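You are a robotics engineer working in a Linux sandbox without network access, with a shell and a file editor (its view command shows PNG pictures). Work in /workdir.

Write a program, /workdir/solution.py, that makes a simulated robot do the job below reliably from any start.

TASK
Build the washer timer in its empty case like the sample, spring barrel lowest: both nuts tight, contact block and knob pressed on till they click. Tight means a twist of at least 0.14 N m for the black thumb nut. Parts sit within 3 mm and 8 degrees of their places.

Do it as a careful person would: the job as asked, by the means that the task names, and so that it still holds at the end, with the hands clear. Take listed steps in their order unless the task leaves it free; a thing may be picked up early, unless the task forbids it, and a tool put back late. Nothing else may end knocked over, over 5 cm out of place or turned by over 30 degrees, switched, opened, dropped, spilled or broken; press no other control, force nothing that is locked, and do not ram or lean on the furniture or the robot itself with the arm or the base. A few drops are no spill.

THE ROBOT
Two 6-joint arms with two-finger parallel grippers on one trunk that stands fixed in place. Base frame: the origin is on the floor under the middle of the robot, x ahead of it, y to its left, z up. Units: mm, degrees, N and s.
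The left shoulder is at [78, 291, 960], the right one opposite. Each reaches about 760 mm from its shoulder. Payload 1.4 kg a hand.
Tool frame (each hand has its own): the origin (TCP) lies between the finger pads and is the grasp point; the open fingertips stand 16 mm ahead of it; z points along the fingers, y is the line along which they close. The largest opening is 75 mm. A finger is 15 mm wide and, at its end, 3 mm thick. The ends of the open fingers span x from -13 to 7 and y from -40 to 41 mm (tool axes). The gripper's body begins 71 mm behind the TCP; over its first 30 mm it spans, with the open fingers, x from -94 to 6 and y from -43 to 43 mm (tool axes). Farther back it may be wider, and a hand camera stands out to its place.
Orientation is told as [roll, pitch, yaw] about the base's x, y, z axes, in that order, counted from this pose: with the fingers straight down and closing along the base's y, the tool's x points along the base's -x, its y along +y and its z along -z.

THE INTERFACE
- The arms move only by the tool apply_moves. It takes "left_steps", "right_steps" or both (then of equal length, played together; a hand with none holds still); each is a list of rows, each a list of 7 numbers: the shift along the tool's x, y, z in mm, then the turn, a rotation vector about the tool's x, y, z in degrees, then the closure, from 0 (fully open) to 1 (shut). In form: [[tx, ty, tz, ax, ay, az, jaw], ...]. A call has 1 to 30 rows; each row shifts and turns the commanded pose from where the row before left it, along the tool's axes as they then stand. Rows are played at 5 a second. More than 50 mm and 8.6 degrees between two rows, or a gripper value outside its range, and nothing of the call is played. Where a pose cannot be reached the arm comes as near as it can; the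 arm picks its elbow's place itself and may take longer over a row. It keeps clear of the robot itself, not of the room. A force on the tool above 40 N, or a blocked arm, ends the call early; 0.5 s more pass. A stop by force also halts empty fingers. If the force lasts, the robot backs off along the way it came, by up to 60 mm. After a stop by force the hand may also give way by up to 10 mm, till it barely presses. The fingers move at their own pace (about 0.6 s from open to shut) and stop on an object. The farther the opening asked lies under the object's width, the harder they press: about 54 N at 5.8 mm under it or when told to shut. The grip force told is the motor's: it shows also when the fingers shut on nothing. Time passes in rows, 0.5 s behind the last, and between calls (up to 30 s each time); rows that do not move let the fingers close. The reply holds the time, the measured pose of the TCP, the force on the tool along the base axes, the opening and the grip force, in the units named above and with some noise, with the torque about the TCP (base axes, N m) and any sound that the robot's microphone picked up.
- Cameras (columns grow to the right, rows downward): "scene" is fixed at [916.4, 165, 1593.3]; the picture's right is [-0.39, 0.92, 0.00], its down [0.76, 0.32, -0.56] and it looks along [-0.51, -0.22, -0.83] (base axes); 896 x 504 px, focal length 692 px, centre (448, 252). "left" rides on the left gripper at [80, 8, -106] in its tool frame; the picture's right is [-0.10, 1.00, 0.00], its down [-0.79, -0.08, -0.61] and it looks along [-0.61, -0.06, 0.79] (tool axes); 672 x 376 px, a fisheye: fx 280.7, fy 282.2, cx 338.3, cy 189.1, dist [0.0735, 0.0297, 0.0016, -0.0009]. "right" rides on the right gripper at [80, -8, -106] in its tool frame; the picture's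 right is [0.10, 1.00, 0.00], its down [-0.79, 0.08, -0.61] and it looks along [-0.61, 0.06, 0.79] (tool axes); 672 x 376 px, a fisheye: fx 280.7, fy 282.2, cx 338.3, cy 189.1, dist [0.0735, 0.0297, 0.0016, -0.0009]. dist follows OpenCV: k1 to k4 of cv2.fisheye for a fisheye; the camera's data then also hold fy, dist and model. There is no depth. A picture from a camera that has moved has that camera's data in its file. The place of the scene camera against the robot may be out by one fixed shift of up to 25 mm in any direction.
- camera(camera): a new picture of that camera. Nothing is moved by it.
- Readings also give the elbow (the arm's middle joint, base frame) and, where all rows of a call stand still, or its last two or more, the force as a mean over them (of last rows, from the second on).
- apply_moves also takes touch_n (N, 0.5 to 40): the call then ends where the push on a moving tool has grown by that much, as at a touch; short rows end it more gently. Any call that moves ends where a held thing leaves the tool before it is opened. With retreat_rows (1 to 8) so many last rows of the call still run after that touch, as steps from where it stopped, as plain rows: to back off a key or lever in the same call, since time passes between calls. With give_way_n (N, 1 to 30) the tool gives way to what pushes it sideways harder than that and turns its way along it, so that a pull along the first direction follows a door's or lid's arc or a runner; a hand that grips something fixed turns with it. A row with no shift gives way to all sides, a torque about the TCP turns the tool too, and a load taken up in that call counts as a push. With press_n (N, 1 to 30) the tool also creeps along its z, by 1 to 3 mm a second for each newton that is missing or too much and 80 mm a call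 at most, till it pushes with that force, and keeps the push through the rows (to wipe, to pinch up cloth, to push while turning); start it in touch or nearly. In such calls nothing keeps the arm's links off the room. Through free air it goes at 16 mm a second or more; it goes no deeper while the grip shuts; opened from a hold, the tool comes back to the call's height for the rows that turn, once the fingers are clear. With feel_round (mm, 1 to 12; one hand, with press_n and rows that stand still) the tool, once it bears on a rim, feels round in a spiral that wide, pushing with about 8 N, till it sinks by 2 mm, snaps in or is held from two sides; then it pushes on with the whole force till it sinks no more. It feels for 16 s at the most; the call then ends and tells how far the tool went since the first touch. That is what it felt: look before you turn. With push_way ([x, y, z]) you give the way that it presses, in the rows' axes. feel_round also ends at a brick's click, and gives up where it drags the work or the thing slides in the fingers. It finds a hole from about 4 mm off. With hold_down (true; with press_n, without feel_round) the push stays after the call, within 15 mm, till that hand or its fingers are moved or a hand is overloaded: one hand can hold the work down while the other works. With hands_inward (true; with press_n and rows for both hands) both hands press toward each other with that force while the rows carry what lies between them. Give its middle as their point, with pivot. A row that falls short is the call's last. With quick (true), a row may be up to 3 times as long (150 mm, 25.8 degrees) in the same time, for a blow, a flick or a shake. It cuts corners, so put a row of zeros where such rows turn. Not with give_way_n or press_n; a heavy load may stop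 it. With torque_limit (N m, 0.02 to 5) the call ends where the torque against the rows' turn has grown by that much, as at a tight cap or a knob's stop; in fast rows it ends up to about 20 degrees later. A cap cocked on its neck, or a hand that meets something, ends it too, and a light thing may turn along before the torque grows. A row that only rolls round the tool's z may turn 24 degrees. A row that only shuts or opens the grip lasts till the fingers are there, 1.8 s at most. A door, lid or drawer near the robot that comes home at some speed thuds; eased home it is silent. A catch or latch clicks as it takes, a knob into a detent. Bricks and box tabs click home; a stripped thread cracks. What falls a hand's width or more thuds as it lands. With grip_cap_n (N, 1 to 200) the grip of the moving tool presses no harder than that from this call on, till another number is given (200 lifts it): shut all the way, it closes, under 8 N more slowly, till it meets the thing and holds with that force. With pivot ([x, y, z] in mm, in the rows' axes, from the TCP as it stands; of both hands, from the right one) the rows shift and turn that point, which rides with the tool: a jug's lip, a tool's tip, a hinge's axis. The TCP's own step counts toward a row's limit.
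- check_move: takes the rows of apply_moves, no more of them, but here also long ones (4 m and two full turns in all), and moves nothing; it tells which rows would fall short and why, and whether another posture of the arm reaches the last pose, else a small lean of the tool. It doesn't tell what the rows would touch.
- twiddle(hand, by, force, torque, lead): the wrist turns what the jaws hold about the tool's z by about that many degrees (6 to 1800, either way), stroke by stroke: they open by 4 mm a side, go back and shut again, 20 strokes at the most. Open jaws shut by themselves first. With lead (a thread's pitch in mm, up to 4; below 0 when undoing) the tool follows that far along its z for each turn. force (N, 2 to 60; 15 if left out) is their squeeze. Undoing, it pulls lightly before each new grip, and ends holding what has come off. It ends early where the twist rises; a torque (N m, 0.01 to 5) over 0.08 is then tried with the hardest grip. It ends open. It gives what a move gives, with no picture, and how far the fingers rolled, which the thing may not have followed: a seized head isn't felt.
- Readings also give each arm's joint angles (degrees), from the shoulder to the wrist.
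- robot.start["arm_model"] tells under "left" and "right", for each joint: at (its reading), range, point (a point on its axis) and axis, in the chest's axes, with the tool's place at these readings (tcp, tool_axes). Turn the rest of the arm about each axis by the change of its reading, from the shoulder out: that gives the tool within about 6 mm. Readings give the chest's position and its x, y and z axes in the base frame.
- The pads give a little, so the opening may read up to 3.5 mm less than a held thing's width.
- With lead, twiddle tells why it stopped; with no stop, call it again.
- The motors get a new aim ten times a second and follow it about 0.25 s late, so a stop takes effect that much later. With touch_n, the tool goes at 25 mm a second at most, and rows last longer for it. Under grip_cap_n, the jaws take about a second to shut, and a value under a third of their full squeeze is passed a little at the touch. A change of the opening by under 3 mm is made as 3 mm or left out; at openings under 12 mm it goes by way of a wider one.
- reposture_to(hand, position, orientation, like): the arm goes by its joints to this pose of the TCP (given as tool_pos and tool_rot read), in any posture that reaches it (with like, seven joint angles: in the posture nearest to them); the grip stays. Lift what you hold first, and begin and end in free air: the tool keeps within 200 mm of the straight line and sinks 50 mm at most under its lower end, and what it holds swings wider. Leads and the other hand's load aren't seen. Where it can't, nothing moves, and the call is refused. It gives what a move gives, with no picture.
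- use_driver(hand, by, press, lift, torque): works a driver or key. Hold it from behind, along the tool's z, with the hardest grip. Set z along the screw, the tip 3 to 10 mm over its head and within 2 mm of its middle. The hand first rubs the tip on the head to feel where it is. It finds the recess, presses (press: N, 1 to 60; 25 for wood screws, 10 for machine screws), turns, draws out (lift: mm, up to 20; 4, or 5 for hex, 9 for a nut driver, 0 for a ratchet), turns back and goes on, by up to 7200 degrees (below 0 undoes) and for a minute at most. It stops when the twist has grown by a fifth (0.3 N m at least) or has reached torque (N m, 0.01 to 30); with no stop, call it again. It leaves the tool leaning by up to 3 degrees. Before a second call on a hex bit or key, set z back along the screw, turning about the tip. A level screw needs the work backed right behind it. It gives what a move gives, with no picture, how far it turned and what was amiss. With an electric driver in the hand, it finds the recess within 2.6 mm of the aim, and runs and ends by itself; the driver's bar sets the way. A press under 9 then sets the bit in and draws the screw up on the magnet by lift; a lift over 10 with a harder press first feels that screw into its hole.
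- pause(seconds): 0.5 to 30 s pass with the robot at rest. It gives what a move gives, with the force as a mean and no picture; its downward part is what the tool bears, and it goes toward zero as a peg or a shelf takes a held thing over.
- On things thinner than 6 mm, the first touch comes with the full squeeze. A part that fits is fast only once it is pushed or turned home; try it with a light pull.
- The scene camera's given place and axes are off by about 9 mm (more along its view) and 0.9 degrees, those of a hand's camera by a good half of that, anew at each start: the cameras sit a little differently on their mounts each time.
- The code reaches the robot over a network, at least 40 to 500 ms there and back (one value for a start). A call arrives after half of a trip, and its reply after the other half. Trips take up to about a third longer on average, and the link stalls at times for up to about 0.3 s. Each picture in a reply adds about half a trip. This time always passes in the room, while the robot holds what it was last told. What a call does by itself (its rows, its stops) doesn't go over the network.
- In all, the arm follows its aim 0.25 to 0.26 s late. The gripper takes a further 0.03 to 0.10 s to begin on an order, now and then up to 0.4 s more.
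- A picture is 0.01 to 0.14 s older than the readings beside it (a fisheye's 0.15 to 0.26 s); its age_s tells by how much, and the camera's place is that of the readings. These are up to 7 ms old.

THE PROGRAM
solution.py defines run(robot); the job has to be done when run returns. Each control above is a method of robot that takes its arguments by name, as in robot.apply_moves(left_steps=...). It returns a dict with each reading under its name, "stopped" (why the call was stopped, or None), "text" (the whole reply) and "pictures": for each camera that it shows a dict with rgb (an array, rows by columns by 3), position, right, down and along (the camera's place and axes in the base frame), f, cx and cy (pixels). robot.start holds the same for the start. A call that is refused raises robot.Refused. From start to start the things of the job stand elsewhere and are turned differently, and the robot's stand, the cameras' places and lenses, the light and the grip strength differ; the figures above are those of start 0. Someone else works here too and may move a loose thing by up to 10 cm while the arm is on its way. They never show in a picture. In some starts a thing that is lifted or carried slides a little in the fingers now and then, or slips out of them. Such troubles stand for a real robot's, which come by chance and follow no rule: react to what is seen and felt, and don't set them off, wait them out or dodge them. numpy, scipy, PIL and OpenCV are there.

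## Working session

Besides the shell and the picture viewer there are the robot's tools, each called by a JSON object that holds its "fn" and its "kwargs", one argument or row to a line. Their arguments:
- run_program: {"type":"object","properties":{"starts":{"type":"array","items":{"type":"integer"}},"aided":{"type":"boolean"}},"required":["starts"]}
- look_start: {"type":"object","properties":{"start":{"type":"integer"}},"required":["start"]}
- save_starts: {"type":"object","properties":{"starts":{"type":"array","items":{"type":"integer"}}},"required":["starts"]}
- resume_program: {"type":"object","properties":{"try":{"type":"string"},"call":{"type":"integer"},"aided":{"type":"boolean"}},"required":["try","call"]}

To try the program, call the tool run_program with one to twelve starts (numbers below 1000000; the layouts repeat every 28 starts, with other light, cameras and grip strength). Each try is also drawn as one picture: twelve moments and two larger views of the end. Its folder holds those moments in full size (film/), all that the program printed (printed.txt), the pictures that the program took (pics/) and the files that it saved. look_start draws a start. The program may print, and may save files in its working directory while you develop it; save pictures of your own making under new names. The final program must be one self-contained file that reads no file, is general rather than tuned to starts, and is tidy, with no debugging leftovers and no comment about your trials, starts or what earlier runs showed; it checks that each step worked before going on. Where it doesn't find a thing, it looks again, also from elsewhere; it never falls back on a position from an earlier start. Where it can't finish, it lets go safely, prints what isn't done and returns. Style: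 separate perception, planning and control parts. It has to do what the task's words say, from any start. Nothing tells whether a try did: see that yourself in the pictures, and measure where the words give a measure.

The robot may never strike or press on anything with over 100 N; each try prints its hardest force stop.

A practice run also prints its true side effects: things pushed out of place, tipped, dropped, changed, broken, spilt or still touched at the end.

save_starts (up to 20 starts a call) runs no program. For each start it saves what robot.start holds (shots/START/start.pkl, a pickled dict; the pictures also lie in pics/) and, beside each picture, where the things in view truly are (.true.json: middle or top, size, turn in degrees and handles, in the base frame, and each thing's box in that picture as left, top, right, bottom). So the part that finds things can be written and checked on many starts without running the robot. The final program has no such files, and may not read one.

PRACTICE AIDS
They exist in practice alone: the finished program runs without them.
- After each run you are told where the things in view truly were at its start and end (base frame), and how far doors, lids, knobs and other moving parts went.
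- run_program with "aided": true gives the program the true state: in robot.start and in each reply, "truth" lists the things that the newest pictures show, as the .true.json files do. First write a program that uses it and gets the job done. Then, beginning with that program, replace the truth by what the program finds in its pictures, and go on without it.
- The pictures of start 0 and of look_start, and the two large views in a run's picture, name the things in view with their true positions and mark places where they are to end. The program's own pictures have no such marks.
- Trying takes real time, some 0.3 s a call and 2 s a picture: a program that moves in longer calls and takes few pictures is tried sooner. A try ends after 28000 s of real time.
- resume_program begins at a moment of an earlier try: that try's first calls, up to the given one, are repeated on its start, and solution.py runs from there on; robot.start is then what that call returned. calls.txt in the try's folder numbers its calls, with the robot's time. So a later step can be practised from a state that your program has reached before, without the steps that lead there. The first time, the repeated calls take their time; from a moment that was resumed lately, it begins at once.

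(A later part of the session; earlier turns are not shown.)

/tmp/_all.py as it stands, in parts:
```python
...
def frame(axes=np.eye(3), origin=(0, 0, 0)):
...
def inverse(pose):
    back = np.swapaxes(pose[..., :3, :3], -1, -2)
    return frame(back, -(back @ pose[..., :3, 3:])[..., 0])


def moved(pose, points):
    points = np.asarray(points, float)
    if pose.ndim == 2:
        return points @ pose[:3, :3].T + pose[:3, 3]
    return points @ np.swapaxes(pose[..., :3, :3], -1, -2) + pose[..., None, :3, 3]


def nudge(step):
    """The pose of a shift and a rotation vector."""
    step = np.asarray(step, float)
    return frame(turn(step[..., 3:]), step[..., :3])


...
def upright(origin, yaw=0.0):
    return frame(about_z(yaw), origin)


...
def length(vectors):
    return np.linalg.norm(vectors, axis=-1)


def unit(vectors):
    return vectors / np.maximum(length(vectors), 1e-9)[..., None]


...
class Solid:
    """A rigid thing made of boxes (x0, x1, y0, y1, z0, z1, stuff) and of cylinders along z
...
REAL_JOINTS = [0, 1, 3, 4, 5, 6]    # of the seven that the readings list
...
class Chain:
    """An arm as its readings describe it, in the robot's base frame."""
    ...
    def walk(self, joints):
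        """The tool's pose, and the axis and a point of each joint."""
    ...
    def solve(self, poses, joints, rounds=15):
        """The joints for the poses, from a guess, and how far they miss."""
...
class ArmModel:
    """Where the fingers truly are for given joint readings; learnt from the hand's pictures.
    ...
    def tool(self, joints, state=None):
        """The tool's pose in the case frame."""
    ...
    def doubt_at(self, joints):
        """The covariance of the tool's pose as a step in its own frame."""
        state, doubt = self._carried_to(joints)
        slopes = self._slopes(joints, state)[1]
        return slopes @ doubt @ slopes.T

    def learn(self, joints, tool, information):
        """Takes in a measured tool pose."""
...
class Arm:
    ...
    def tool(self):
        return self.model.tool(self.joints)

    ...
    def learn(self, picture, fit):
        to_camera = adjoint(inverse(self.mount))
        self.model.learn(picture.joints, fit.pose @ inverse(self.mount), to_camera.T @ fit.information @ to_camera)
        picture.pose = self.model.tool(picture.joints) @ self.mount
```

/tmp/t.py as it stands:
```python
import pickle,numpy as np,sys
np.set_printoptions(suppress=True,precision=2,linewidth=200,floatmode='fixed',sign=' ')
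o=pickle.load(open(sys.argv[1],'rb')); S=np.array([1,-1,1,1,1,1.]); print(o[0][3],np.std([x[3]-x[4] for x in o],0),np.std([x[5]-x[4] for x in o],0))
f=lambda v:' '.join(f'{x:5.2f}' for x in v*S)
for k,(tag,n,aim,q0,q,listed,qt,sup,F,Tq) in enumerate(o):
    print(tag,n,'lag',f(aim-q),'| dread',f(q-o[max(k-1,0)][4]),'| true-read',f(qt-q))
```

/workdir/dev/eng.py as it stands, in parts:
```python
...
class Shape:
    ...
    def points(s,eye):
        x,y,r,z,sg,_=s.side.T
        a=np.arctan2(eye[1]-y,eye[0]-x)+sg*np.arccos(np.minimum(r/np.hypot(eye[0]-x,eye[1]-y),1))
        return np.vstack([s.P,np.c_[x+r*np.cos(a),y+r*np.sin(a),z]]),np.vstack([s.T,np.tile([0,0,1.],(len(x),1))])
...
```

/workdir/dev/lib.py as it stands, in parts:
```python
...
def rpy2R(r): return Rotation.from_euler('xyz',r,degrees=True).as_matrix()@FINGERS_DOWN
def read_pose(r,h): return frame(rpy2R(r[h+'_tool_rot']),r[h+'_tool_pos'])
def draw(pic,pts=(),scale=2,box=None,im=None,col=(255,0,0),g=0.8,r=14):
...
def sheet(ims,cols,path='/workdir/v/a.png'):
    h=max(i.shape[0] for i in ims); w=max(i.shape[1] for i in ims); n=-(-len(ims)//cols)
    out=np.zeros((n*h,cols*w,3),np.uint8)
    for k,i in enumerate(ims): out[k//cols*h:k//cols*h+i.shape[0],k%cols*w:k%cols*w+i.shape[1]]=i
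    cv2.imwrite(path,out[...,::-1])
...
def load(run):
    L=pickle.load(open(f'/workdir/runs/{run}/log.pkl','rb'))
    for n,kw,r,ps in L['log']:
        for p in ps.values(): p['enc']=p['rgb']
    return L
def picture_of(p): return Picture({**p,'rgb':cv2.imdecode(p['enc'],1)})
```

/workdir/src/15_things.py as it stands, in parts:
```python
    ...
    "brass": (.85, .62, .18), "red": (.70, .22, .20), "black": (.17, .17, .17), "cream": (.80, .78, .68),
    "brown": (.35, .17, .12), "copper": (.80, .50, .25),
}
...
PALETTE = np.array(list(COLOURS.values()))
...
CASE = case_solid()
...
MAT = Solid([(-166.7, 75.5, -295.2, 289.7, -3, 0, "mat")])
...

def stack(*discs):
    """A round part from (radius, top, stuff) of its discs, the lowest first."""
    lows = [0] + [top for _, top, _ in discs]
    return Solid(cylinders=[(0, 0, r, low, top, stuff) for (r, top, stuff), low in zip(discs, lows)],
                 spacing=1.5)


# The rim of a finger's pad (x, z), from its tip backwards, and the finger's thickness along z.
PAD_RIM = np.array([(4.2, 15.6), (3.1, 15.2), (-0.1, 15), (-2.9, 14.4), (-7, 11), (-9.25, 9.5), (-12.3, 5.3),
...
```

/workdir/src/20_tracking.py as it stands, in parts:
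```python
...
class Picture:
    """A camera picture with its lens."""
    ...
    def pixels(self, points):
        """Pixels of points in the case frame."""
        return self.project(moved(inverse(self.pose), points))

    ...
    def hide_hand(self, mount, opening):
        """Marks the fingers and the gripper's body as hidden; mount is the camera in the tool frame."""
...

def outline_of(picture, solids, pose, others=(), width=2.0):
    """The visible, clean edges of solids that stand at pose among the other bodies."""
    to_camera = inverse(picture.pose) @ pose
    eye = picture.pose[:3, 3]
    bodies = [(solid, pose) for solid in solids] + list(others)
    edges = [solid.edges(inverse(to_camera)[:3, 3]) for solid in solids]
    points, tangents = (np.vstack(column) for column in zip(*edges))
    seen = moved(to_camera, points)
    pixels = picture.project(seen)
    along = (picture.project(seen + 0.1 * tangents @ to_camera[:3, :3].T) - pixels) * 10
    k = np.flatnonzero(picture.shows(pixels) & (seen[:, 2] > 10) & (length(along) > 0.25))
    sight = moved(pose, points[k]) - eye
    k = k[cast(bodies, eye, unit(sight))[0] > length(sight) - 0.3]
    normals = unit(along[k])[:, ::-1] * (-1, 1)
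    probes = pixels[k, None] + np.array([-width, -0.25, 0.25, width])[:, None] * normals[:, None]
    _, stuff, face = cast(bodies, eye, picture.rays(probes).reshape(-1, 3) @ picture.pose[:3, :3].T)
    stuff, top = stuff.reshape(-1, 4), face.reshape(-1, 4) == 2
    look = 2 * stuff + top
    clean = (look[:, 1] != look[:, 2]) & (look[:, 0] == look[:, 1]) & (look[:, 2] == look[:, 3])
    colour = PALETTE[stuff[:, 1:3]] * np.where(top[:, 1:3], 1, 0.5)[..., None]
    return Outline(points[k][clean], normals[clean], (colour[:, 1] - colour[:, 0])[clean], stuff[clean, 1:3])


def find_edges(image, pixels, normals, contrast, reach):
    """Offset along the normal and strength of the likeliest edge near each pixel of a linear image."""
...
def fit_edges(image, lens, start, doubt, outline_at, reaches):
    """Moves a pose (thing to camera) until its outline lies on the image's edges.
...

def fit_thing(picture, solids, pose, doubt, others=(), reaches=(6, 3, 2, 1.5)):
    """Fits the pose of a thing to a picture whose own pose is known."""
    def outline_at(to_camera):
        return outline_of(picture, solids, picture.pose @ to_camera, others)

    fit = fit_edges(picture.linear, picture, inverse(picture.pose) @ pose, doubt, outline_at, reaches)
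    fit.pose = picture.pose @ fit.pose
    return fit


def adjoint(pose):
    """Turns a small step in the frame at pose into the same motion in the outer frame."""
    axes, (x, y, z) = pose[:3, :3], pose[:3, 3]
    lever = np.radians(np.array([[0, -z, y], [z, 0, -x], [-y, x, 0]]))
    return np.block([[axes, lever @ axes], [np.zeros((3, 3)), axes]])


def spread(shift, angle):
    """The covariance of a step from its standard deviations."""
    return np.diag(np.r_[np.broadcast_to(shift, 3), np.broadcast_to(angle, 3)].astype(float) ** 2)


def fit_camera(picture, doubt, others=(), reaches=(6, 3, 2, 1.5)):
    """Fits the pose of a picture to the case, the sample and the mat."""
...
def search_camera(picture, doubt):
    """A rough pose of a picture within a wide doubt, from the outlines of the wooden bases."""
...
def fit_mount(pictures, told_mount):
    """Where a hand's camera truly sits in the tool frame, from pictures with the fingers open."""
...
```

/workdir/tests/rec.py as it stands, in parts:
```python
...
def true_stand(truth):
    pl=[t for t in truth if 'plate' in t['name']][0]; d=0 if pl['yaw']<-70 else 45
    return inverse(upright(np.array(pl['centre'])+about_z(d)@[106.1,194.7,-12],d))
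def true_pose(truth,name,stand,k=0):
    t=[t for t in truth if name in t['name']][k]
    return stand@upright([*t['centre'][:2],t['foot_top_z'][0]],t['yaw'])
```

```bash
cd /workdir; python3 /tmp/t.py runs/010_start24/out.pkl | sed 's/  */ /g'
```

```text
[ -8.31 8.37 125.52 44.82 89.82 -7.72] [ 0.05 0.07 0.05 0.07 0.04 0.05] [ 0.05 0.06 0.04 0.06 0.04 0.06]
pre 8 lag 0.37 1.33 0.76 0.80 0.76 0.97 | dread 0.00 -0.00 0.00 0.00 0.00 0.00 | true-read -0.20 -0.34 -0.01 -0.30 -0.03 -0.19
A 1 lag 0.21 0.82 0.39 0.55 0.54 0.61 | dread 0.00 -0.02 0.03 -0.05 -0.03 0.07 | true-read -0.18 -0.29 0.01 -0.25 0.01 -0.18
A 1 lag 0.03 0.34 0.03 0.30 0.29 0.26 | dread 0.02 -0.04 0.00 -0.04 0.00 0.07 | true-read -0.20 -0.26 -0.01 -0.19 0.01 -0.20
A 1 lag 0.01 -0.16 -0.31 0.06 0.13 0.07 | dread -0.14 -0.02 -0.01 -0.06 -0.08 -0.09 | true-read -0.05 -0.23 0.01 -0.13 0.09 -0.10
A 1 lag -0.18 -0.67 -0.66 -0.20 -0.12 -0.23 | dread 0.03 -0.02 -0.00 -0.03 0.00 0.01 | true-read -0.06 -0.23 -0.02 -0.09 0.09 -0.09
A 1 lag -0.06 -0.65 -0.95 -0.43 -0.28 -0.41 | dread -0.27 -0.55 -0.06 -0.07 -0.09 -0.09 | true-read 0.18 -0.18 -0.02 0.01 0.18 -0.03
A 1 lag -0.25 -0.68 -0.87 -0.71 -0.52 -0.70 | dread 0.03 -0.49 -0.43 -0.02 -0.00 0.01 | true-read 0.12 -0.16 0.03 0.01 0.17 -0.09
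A 1 lag -0.34 -1.23 -1.24 -0.74 -0.72 -0.65 | dread -0.06 0.02 0.03 -0.27 -0.05 -0.33 | true-read 0.21 -0.22 -0.01 0.01 0.24 0.00
A 1 lag -0.48 -0.54 -0.96 -0.73 -0.94 -0.69 | dread -0.02 -1.21 -0.63 -0.31 -0.02 -0.25 | true-read 0.20 -0.13 0.05 0.06 0.24 0.01
A 1 lag -0.51 -0.89 -1.10 -0.67 -0.78 -0.51 | dread -0.13 -0.17 -0.21 -0.36 -0.41 -0.46 | true-read 0.26 -0.16 0.04 0.08 0.30 0.07
A 1 lag -0.64 -0.82 -1.27 -0.61 -1.00 -0.74 | dread -0.02 -0.60 -0.19 -0.36 -0.03 -0.05 | true-read 0.27 -0.13 0.04 0.06 0.28 0.07
A 1 lag -0.42 -0.32 -0.87 -0.34 -0.74 -0.41 | dread -0.06 0.03 -0.05 0.03 -0.01 -0.05 | true-read 0.21 -0.22 0.01 0.02 0.27 -0.00
A 1 lag -0.29 0.20 -0.51 -0.06 -0.55 -0.18 | dread 0.02 0.01 -0.01 0.02 0.06 0.04 | true-read 0.16 -0.20 0.04 -0.03 0.20 -0.06
A 1 lag -0.13 0.67 -0.17 0.21 -0.30 0.11 | dread -0.00 0.06 0.01 0.03 -0.00 -0.01 | true-read 0.15 -0.29 -0.02 -0.04 0.20 -0.06
A 1 lag 0.03 1.15 0.18 0.46 -0.05 0.36 | dread 0.00 0.04 -0.00 0.05 -0.01 0.03 | true-read 0.16 -0.32 -0.02 -0.07 0.22 -0.06
A 1 lag 0.14 1.26 0.57 0.65 0.09 0.61 | dread 0.05 0.42 -0.03 0.10 0.10 0.03 | true-read 0.10 -0.32 0.03 -0.17 0.11 -0.09
A 1 lag 0.07 1.05 0.71 0.74 0.27 0.78 | dread 0.22 0.74 0.21 0.21 0.06 0.11 | true-read -0.11 -0.26 0.03 -0.26 0.04 -0.14
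A 1 lag 0.25 1.36 1.00 0.53 0.50 0.67 | dread -0.02 0.22 0.06 0.50 0.02 0.39 | true-read -0.07 -0.32 -0.02 -0.20 0.04 -0.15
A 1 lag 0.40 1.27 0.95 0.65 0.75 0.93 | dread 0.00 0.61 0.40 0.18 -0.00 0.02 | true-read -0.14 -0.29 0.01 -0.25 0.00 -0.19
A 1 lag 0.46 0.87 0.66 0.76 0.89 0.76 | dread 0.10 0.93 0.64 0.19 0.11 0.44 | true-read -0.21 -0.29 -0.01 -0.26 -0.06 -0.23
A 1 lag 0.60 1.35 1.02 0.53 1.14 0.69 | dread 0.02 0.04 -0.01 0.53 -0.01 0.35 | true-read -0.18 -0.32 0.01 -0.30 -0.04 -0.18
B 1 lag -0.46 -0.78 -0.93 -0.71 -0.53 -0.72 | dread -0.34 -1.36 -0.55 -0.96 -0.23 -0.69 | true-read 0.24 -0.13 0.19 0.02 0.22 0.05
B 1 lag 0.58 1.30 0.96 0.71 0.69 0.92 | dread 0.37 1.41 0.61 0.78 0.68 0.46 | true-read -0.14 -0.25 0.02 -0.22 -0.05 -0.14
B 3 lag -0.46 -0.63 -0.93 -0.76 -0.95 -0.72 | dread -0.37 -1.57 -0.62 -0.73 -0.26 -0.46 | true-read 0.21 -0.10 -0.01 0.09 0.23 0.02
B 3 lag 0.50 1.44 1.04 0.72 0.67 0.60 | dread 0.44 1.43 0.54 0.72 0.28 0.78 | true-read -0.23 -0.27 -0.07 -0.18 -0.06 -0.19
B 10 lag -0.46 -0.71 -1.08 -0.79 -0.94 -1.08 | dread -0.44 -1.35 -0.38 -0.69 -0.29 -0.43 | true-read 0.23 -0.20 0.03 -0.01 0.26 0.03
B 10 lag 0.56 1.18 0.78 0.75 0.73 0.63 | dread 0.38 1.61 0.63 0.66 0.23 0.39 | true-read -0.19 -0.32 0.00 -0.31 -0.01 -0.19
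C 1 lag 0.38 1.01 0.70 0.79 0.74 0.58 | dread 0.27 0.28 0.19 0.06 0.09 0.15 | true-read -0.27 -0.27 0.03 -0.29 -0.07 -0.26
C 1 lag 0.46 0.90 0.38 0.92 0.82 0.68 | dread 0.02 0.21 0.42 -0.03 0.02 -0.00 | true-read -0.22 -0.30 -0.02 -0.20 -0.03 -0.20
C 1 lag 0.48 1.00 0.51 0.66 0.91 0.54 | dread 0.18 0.10 0.07 0.46 0.11 0.35 | true-read -0.28 -0.35 -0.08 -0.17 -0.07 -0.24
C 1 lag 0.44 1.17 0.75 0.76 0.95 0.64 | dread 0.24 0.03 -0.04 0.10 0.16 0.10 | true-read -0.19 -0.23 -0.02 -0.22 -0.04 -0.18
C 1 lag 0.42 1.25 0.98 0.59 0.91 0.39 | dread 0.42 0.32 0.17 0.57 0.44 0.65 | true-read -0.22 -0.37 -0.02 -0.28 -0.06 -0.19
C 4 lag 0.42 1.15 0.69 0.74 1.02 0.44 | dread 0.11 0.21 0.39 -0.05 -0.01 0.05 | true-read -0.23 -0.25 -0.05 -0.21 -0.02 -0.22
C 4 lag 0.29 1.07 0.82 0.49 0.85 0.51 | dread 0.33 0.28 0.07 0.45 0.37 0.13 | true-read -0.19 -0.27 -0.07 -0.31 -0.09 -0.21
C 4 lag 0.62 1.15 1.13 0.54 1.20 0.85 | dread 0.07 0.31 0.09 0.35 0.05 0.06 | true-read -0.13 -0.31 -0.08 -0.22 -0.03 -0.12
D 3 lag -0.45 -0.55 -0.78 -0.72 -0.96 -0.85 | dread -2.33 -3.79 -2.59 -2.94 -1.74 -2.41 | true-read 0.24 -0.15 0.02 0.06 0.26 0.04
D 3 lag 0.58 0.85 0.71 0.84 0.98 0.91 | dread 2.38 4.10 3.01 2.64 1.96 2.34 | true-read -0.16 -0.32 -0.11 -0.20 -0.05 -0.17
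D 12 lag -0.62 -0.69 -0.91 -0.94 -0.83 -0.79 | dread -2.20 -3.96 -2.88 -2.43 -2.09 -2.40 | true-read 0.25 -0.23 -0.03 0.04 0.27 0.04
D 12 lag 0.57 1.37 1.01 0.56 0.78 0.64 | dread 2.21 3.44 2.58 2.70 2.29 2.67 | true-read -0.14 -0.29 -0.10 -0.21 -0.05 -0.16
```

```bash
cd /workdir; cat > /tmp/t.py <<'EOF'
import sys; sys.path.insert(0,'/workdir/dev')
from lib import *
for run in ('008_start8','009_start17','010_start24'):
  L=load(run); h='right'
  ch=Chain(L['start']['arm_model'][h],np.array([0,0,960.])); T=None; X=[];Y=[]
  for i,(n,kw,r,p) in enumerate(L['log']):
    if n=='reposture_to' and kw['hand']==h: T=frame(rpy2R(kw['orientation']),kw['position'])
    elif h+'_steps' in kw:
        for row in kw[h+'_steps']: T=T@nudge(row[:6])
    else: continue
    if r['stopped']: break
    q=ch.solve(read_pose(r,h),np.array(r[h+'_joint angles'])[REAL_JOINTS])[0]; qc=ch.solve(T,q)[0]
    P,A,pts=ch.walk(q); tau=np.cross(A,P[:3,3]-pts)@r[h+'_force']/1000+A@r[h+'_wrist_torque']
    X.append(qc-q); Y.append(tau)
    if np.abs(qc-q).max()>3: print('   ',qc-q,tau,r[h+'_force'],r[h+'_wrist_torque'])
  X=np.array(X);Y=np.array(Y); print(run,len(X))
  for j in range(6):
    k,b=np.polyfit(X[:,j],Y[:,j],1); print(j+1,'Nm/deg %.3f bias %.2f rms %.2f'%(k,b,np.std(Y[:,j]-k*X[:,j]-b)),end=' | ')
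  print()
EOF
python3 /tmp/t.py
```

```text
    [-0.47  2.56  1.09 -3.25  0.95  0.69] [ 0.44 -2.91 -0.65  0.86 -0.45 -0.04] [-2.2, -1.9, 9.0] [0.11, 0.22, 0.11]
    [-0.3   6.62  2.97 -8.43 -0.86 -1.1 ] [ 0.46 -8.14 -3.96  1.5  -0.11  0.29] [-3.9, 1.1, 28.4] [0.06, 0.11, -0.01]
    [-1.08 -6.44 -4.83  8.48  3.92 -0.89] [ 2.47 10.89  6.37 -1.   -0.52  0.25] [0.6, 7.7, -35.2] [-0.11, -0.17, -0.11]
008_start8 46
1 Nm/deg -0.688 bias -0.00 rms 0.33 | 2 Nm/deg -0.947 bias 0.06 rms 1.28 | 3 Nm/deg -0.950 bias -0.13 rms 0.55 | 4 Nm/deg -0.123 bias 0.01 rms 0.45 | 5 Nm/deg -0.073 bias -0.07 rms 0.15 | 6 Nm/deg -0.068 bias 0.00 rms 0.06 | 
    [ 1.03  3.23  2.01 -2.12  1.06  1.57] [-1.3  -6.07 -2.9   0.21 -0.02 -0.18] [0.4, -3.5, 14.9] [0.57, -0.07, 0.08]
    [ 1.13  3.33  2.11 -2.22  1.16  1.67] [-0.83 -6.03 -3.12 -0.   -0.18 -0.09] [0.7, -2.0, 14.4] [0.53, -0.06, 0.05]
    [ 1.24  3.78  1.81 -1.93  1.19  1.7 ] [-1.1  -6.8  -3.2   0.24 -0.12 -0.16] [-0.2, -3.3, 16.7] [0.63, -0.14, 0.08]
    [ 1.45  4.17  2.26 -2.45  1.11  1.79] [-1.08 -6.59 -2.73  0.56 -0.16 -0.22] [-1.4, -4.0, 16.8] [0.7, -0.13, 0.11]
    [ 1.54  5.1   2.91 -3.32  0.33  1.93] [-1.48 -8.13 -3.45  0.66  0.01 -0.24] [-1.2, -4.9, 20.7] [0.76, -0.13, 0.08]
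009_start17 49
1 Nm/deg -0.840 bias -0.04 rms 0.22 | 2 Nm/deg -1.279 bias -0.45 rms 1.04 | 3 Nm/deg -1.110 bias -0.29 rms 0.47 | 4 Nm/deg 0.060 bias 0.20 rms 0.32 | 5 Nm/deg -0.061 bias -0.01 rms 0.08 | 6 Nm/deg -0.061 bias -0.02 rms 0.05 | 
010_start24 43
1 Nm/deg -0.221 bias 0.00 rms 0.12 | 2 Nm/deg 0.218 bias 0.05 rms 0.16 | 3 Nm/deg -0.874 bias -0.06 rms 0.28 | 4 Nm/deg -0.630 bias -0.05 rms 0.31 | 5 Nm/deg 0.077 bias -0.01 rms 0.08 | 6 Nm/deg -0.081 bias 0.00 rms 0.03 | 
```

```bash
cd /workdir; cat > /tmp/t.py <<'EOF'
import sys; sys.path.insert(0,'/workdir/dev')
from lib import *
L=load('008_start8'); P={i+1:picture_of(p['right']) for i,(n,kw,r,p) in enumerate(L['log']) if 'right' in p}
ims=[draw(P[k],scale=4.5,box=(u-50,v-45,u+50,v+45),g=.7) for k,u,v in ((18,321,172),(44,322,165),(49,322,162),(38,290,215),(23,205,63),(49,228,122))]
sheet(ims,3)
EOF
python3 /tmp/t.py
```

```text
(no output)
```

View /workdir/v/a.png

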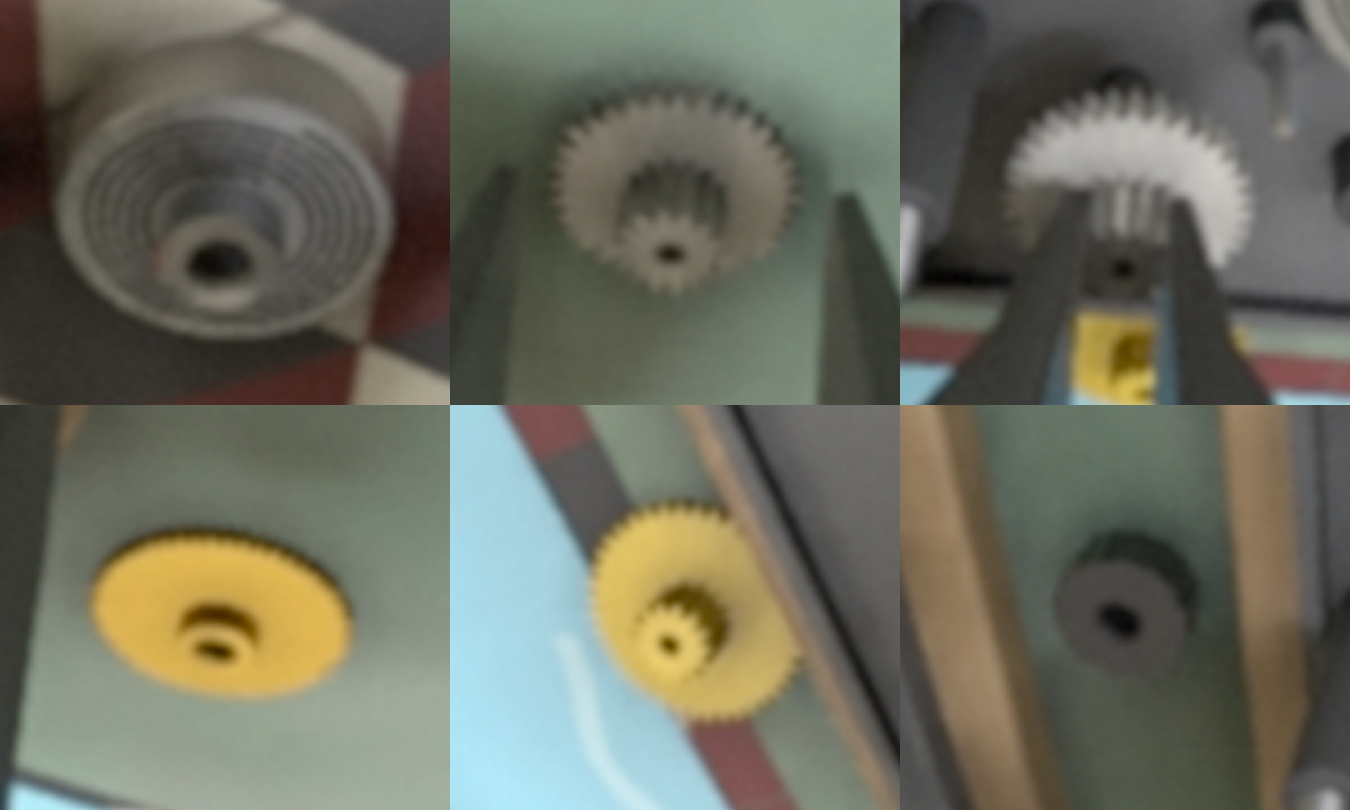

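```bash
cd /workdir
python3 - <<'EOF'
p='src/15_things.py'; s=open(p).read()
a=s.index('def stack('); b=s.index('# The rim of a finger')
s=s[:a]+'''def stack(bore, *discs):
    """A round part from the radius of its bore and (radius, top, stuff) of its discs, the lowest first."""
    lows = [0] + [top for _, top, _ in discs]
    cylinders = [(0, 0, radius, low, top, stuff) for (radius, top, stuff), low in zip(discs, lows)]
    if bore:
        cylinders.append((0, 0, bore, lows[-1] - 0.1, lows[-1] + 0.02, "bore"))
    return Solid(cylinders=cylinders, spacing=1.5)


'''+s[b:]
s=s.replace('''"copper": (.80, .50, .25),''','''"copper": (.80, .50, .25), "grey": (.58, .58, .58), "bore": (.04, .04, .04),''')
open(p,'w').write(s)
p='src/20_tracking.py'; s=open(p).read()
s=s.replace('''def outline_of(picture, solids, pose, others=(), width=2.0):
    """The visible, clean edges of solids that stand at pose among the other bodies."""''','''def outline_of(picture, solids, pose, others=(), width=2.0, tops_only=False):
    """The visible, clean edges of solids that stand at pose among the other bodies."""''')
s=s.replace('''    colour = PALETTE[stuff[:, 1:3]]''','''    if tops_only:
        clean &= (np.isin(stuff[:, 1:3], solids[0].stuff) & top[:, 1:3]).any(1)
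    colour = PALETTE[stuff[:, 1:3]]''')
s=s.replace('''def fit_thing(picture, solids, pose, doubt, others=(), reaches=(6, 3, 2, 1.5)):
    """Fits the pose of a thing to a picture whose own pose is known."""
    def outline_at(to_camera):
        return outline_of(picture, solids, picture.pose @ to_camera, others)

    fit = fit_edges(picture.linear, picture, inverse(picture.pose) @ pose, doubt, outline_at, reaches)
''','''def fit_thing(picture, solid, pose, doubt, others=(), reaches=(6, 3, 2, 1.5), teeth=0.0):
    """Fits the pose of a thing to a picture whose own pose is known; teeth of that depth are blurred away."""
    def outline_at(to_camera):
        return outline_of(picture, [solid], picture.pose @ to_camera, others, tops_only=True)

    start = inverse(picture.pose) @ pose
    blur = 0.35 * teeth * picture.focal[0] / length(start[:3, 3])
    image = cv2.GaussianBlur(picture.linear, (0, 0), blur) if blur > 0.5 else picture.linear
    fit = fit_edges(image, picture, start, doubt, outline_at, reaches)
''')
open(p,'w').write(s)
EOF
cat > dev/views8.py <<'EOF'
import sys; sys.path.insert(0,'/workdir/dev')
from lib import *
exec(open('/workdir/tests/rec.py').read())
def views():
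    if os.path.exists('/tmp/views8.pkl'):
        return [(lambda p:(setattr(p,'pose',T),p.hide_hand(M,75),p)[2])(Picture(d)) for d,T,M in pickle.load(open('/tmp/views8.pkl','rb'))]
    out=[]; h='right'
    for run in ('005_start8','004_start8'):
        L=pickle.load(open(f'/workdir/runs/{run}/log.pkl','rb')); stand=true_stand(L['start']['truth'])
        ch=Chain(L['start']['arm_model'][h],np.array([0,0,960.])); M=inverse(read_pose(L['start'],h))@Picture(L['start']['pictures'][h]).told
        if run[2]=='5': m=ArmModel(ch,stand)
        E=[e for e in L['log'] if e['kind']=='pic' and e['c']==h][:16 if run[2]=='5' else 12]; P=[Picture(e['p']) for e in E]; mount=fit_mount(P,M).pose; A=adjoint(inverse(mount))
        for k,(e,p) in enumerate(zip(E,P)):
            q=ch.solve(p.told@inverse(M),np.array(e['r'][h+'_joint angles'])[REAL_JOINTS])[0]
            p.pose=m.tool(q)@mount; p.hide_hand(mount,75)
            if k<2 and run[2]=='5': p.pose=search_camera(p,A@m.doubt_at(q)@A.T)
            f=fit_camera(p,spread(5,2),reaches=(8,5,3,2,1.5,1.5))
            if f.support>.6: m.learn(q,f.pose@inverse(mount),A.T@f.information@A); out.append((e['p'],f.pose,mount))
    pickle.dump(out,open('/tmp/views8.pkl','wb')); return views()
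EOF
cat > /tmp/t.py <<'EOF'
import sys; sys.path.insert(0,'/workdir/dev')
from views8 import *
V=views(); truth=json.load(open('shots/8/pics/000_scene.true.json'))['things']; stand=true_stand(truth); print(len(V))
from scipy.optimize import least_squares
def calib(name,mk,p0,teeth,k=0):
    pose=upright(true_pose(truth,name,stand,k)[:3,3]); W=[(MAT,np.eye(4)),(CASE,np.eye(4))]; x=np.r_[pose[:2,3],p0]
    VV=[v for v in V if length(v.pose[:3,3]-pose[:3,3])<260]
    for reach in (3,2,1.5):
        rows=[];rhs=[];ws=[]
        for v in VV:
            T=upright([*x[:2],pose[2,3]]); s=mk(*x[2:]); o=outline_of(v,[s],T,W,tops_only=True)
            if len(o.points)<10: continue
            blur=.35*teeth*281/length(v.pose[:3,3]-T[:3,3]); im=cv2.GaussianBlur(v.linear,(0,0),blur) if blur>.5 else v.linear
            px=v.pixels(moved(T,o.points)); off,st=find_edges(im,px,o.normals,o.contrast,reach)
            # which circle is each point on
            cyl=np.abs(length(o.points[:,None,:2])-s.cylinders[:,2]).argmin(1); top=np.abs(o.points[:,2]-s.cylinders[cyl,4])<.01; low=np.abs(o.points[:,2]-s.cylinders[cyl,3])<.01
            J=[]
            for j in range(len(x)):
                y=x.copy(); y[j]+=.01; c2=mk(*y[2:]).cylinders; P=o.points.copy(); P[:,:2]*=(c2[cyl,2]/s.cylinders[cyl,2])[:,None]; P[:,2]+=np.where(top,c2[cyl,4]-s.cylinders[cyl,4],c2[cyl,3]-s.cylinders[cyl,3])
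                J.append(((v.pixels(P+[*y[:2],pose[2,3]])-px)*o.normals).sum(1)*100)
            rows.append(np.array(J).T); rhs.append(off); ws.append(np.clip(st/.08,0,1))
        J=np.vstack(rows); b=np.concatenate(rhs); w=np.concatenate(ws)
        d=least_squares(lambda d:np.r_[w*(J@d-b),d*.3],np.zeros(len(x)),loss='cauchy',f_scale=.4).x; x+=d
    T=upright([*x[:2],pose[2,3]]); s=mk(*x[2:]); E=[]
    for v in VV:
        f=fit_thing(v,s,T,spread(5,.5),W,teeth=teeth)
        if f.count>30:
            d=f.pose[:3,3]-T[:3,3]; u=unit(T[:3,3]-v.pose[:3,3]); E.append([d@u,length(d-(d@u)*u),f.support,length(T[:3,3]-v.pose[:3,3])])
    E=np.array(E); print(name,len(E),'xy',x[:2]-pose[:2,3],'par',x[2:],'depth err %.2f+-%.2f lat %.2f sup %.2f'%(E[:,0].mean(),E[:,0].std(),E[:,1].mean(),E[:,2].mean()),'dist',E[:,3].min().round())
g=lambda c:(lambda b,r,h,r2,h2:stack(b,(r,h,c),(r2,h2,c)))
calib('white',g('white'),(1.6,13,4,5.3,14),2.2); calib('yellow',g('yellow'),(1.6,16,4,5.3,14),2.2); calib('blue',g('blue'),(1.6,18,4,5.3,14),2.2)
calib('brass',g('brass'),(3.3,22,4,7,10),2.2)
o=lambda c:(lambda b,r,h:stack(b,(r,h,c)))
calib('nut',o('black'),(2.5,10,12),0,1); calib('nut',o('black'),(2.5,10,12),0,0); calib('knob',lambda r,h:stack(0,(r,h,'cream')),(15.5,18),0)
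EOF
python3 /tmp/t.py
```

```text
25
white 8 xy [ 0.02 -0.23] par [ 1.66 13.93  3.79  6.38 13.87] depth err -0.11+-0.64 lat 0.09 sup 0.90 dist 182.0
yellow 14 xy [ 0.41 -0.35] par [ 1.71 16.93  4.48  6.38 14.02] depth err 0.18+-0.98 lat 0.14 sup 0.91 dist 162.0Traceback (most recent call last):
  File "/tmp/t.py", line 31, in <module>
    calib('white',g('white'),(1.6,13,4,5.3,14),2.2); calib('yellow',g('yellow'),(1.6,16,4,5.3,14),2.2); calib('blue',g('blue'),(1.6,18,4,5.3,14),2.2)
                                                                                                        ~~~~~^^^^^^^^^^^^^^^^^^^^^^^^^^^^^^^^^^^^^^^^
  File "/tmp/t.py", line 22, in calib
    J=np.vstack(rows); b=np.concatenate(rhs); w=np.concatenate(ws)
    return _nx.concatenate(arrs, 0, dtype=dtype, casting=casting)
           ~~~~~~~~~~~~~~~^^^^^^^^^^^^^^^^^^^^^^^^^^^^^^^^^^^^^^^
ValueError: need at least one array to concatenate
```

```bash
cd /workdir; sed -i "s/<260\]/<(260 if name!='blue' else 400)]/" /tmp/t.py; python3 /tmp/t.py 2>&1 | tail -5
```

```text
blue 11 xy [0.26 0.01] par [ 1.57 18.9   3.98  6.36 14.01] depth err 0.34+-0.65 lat 0.16 sup 0.96 dist 320.0
brass 11 xy [0.09 0.18] par [ 3.83 22.96  3.86  7.43  9.75] depth err 0.91+-0.96 lat 0.13 sup 0.97 dist 180.0
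nut 14 xy [0.4  0.21] par [ 3.39  9.95 11.69] depth err -0.06+-1.56 lat 0.15 sup 0.77 dist 158.0
nut 5 xy [0.66 0.24] par [ 3.69  9.88 11.31] depth err 0.36+-0.81 lat 0.31 sup 0.80 dist 102.0
knob 11 xy [0.11 0.13] par [15.74 16.75] depth err 3.74+-5.84 lat 0.87 sup 0.82 dist 147.0
```

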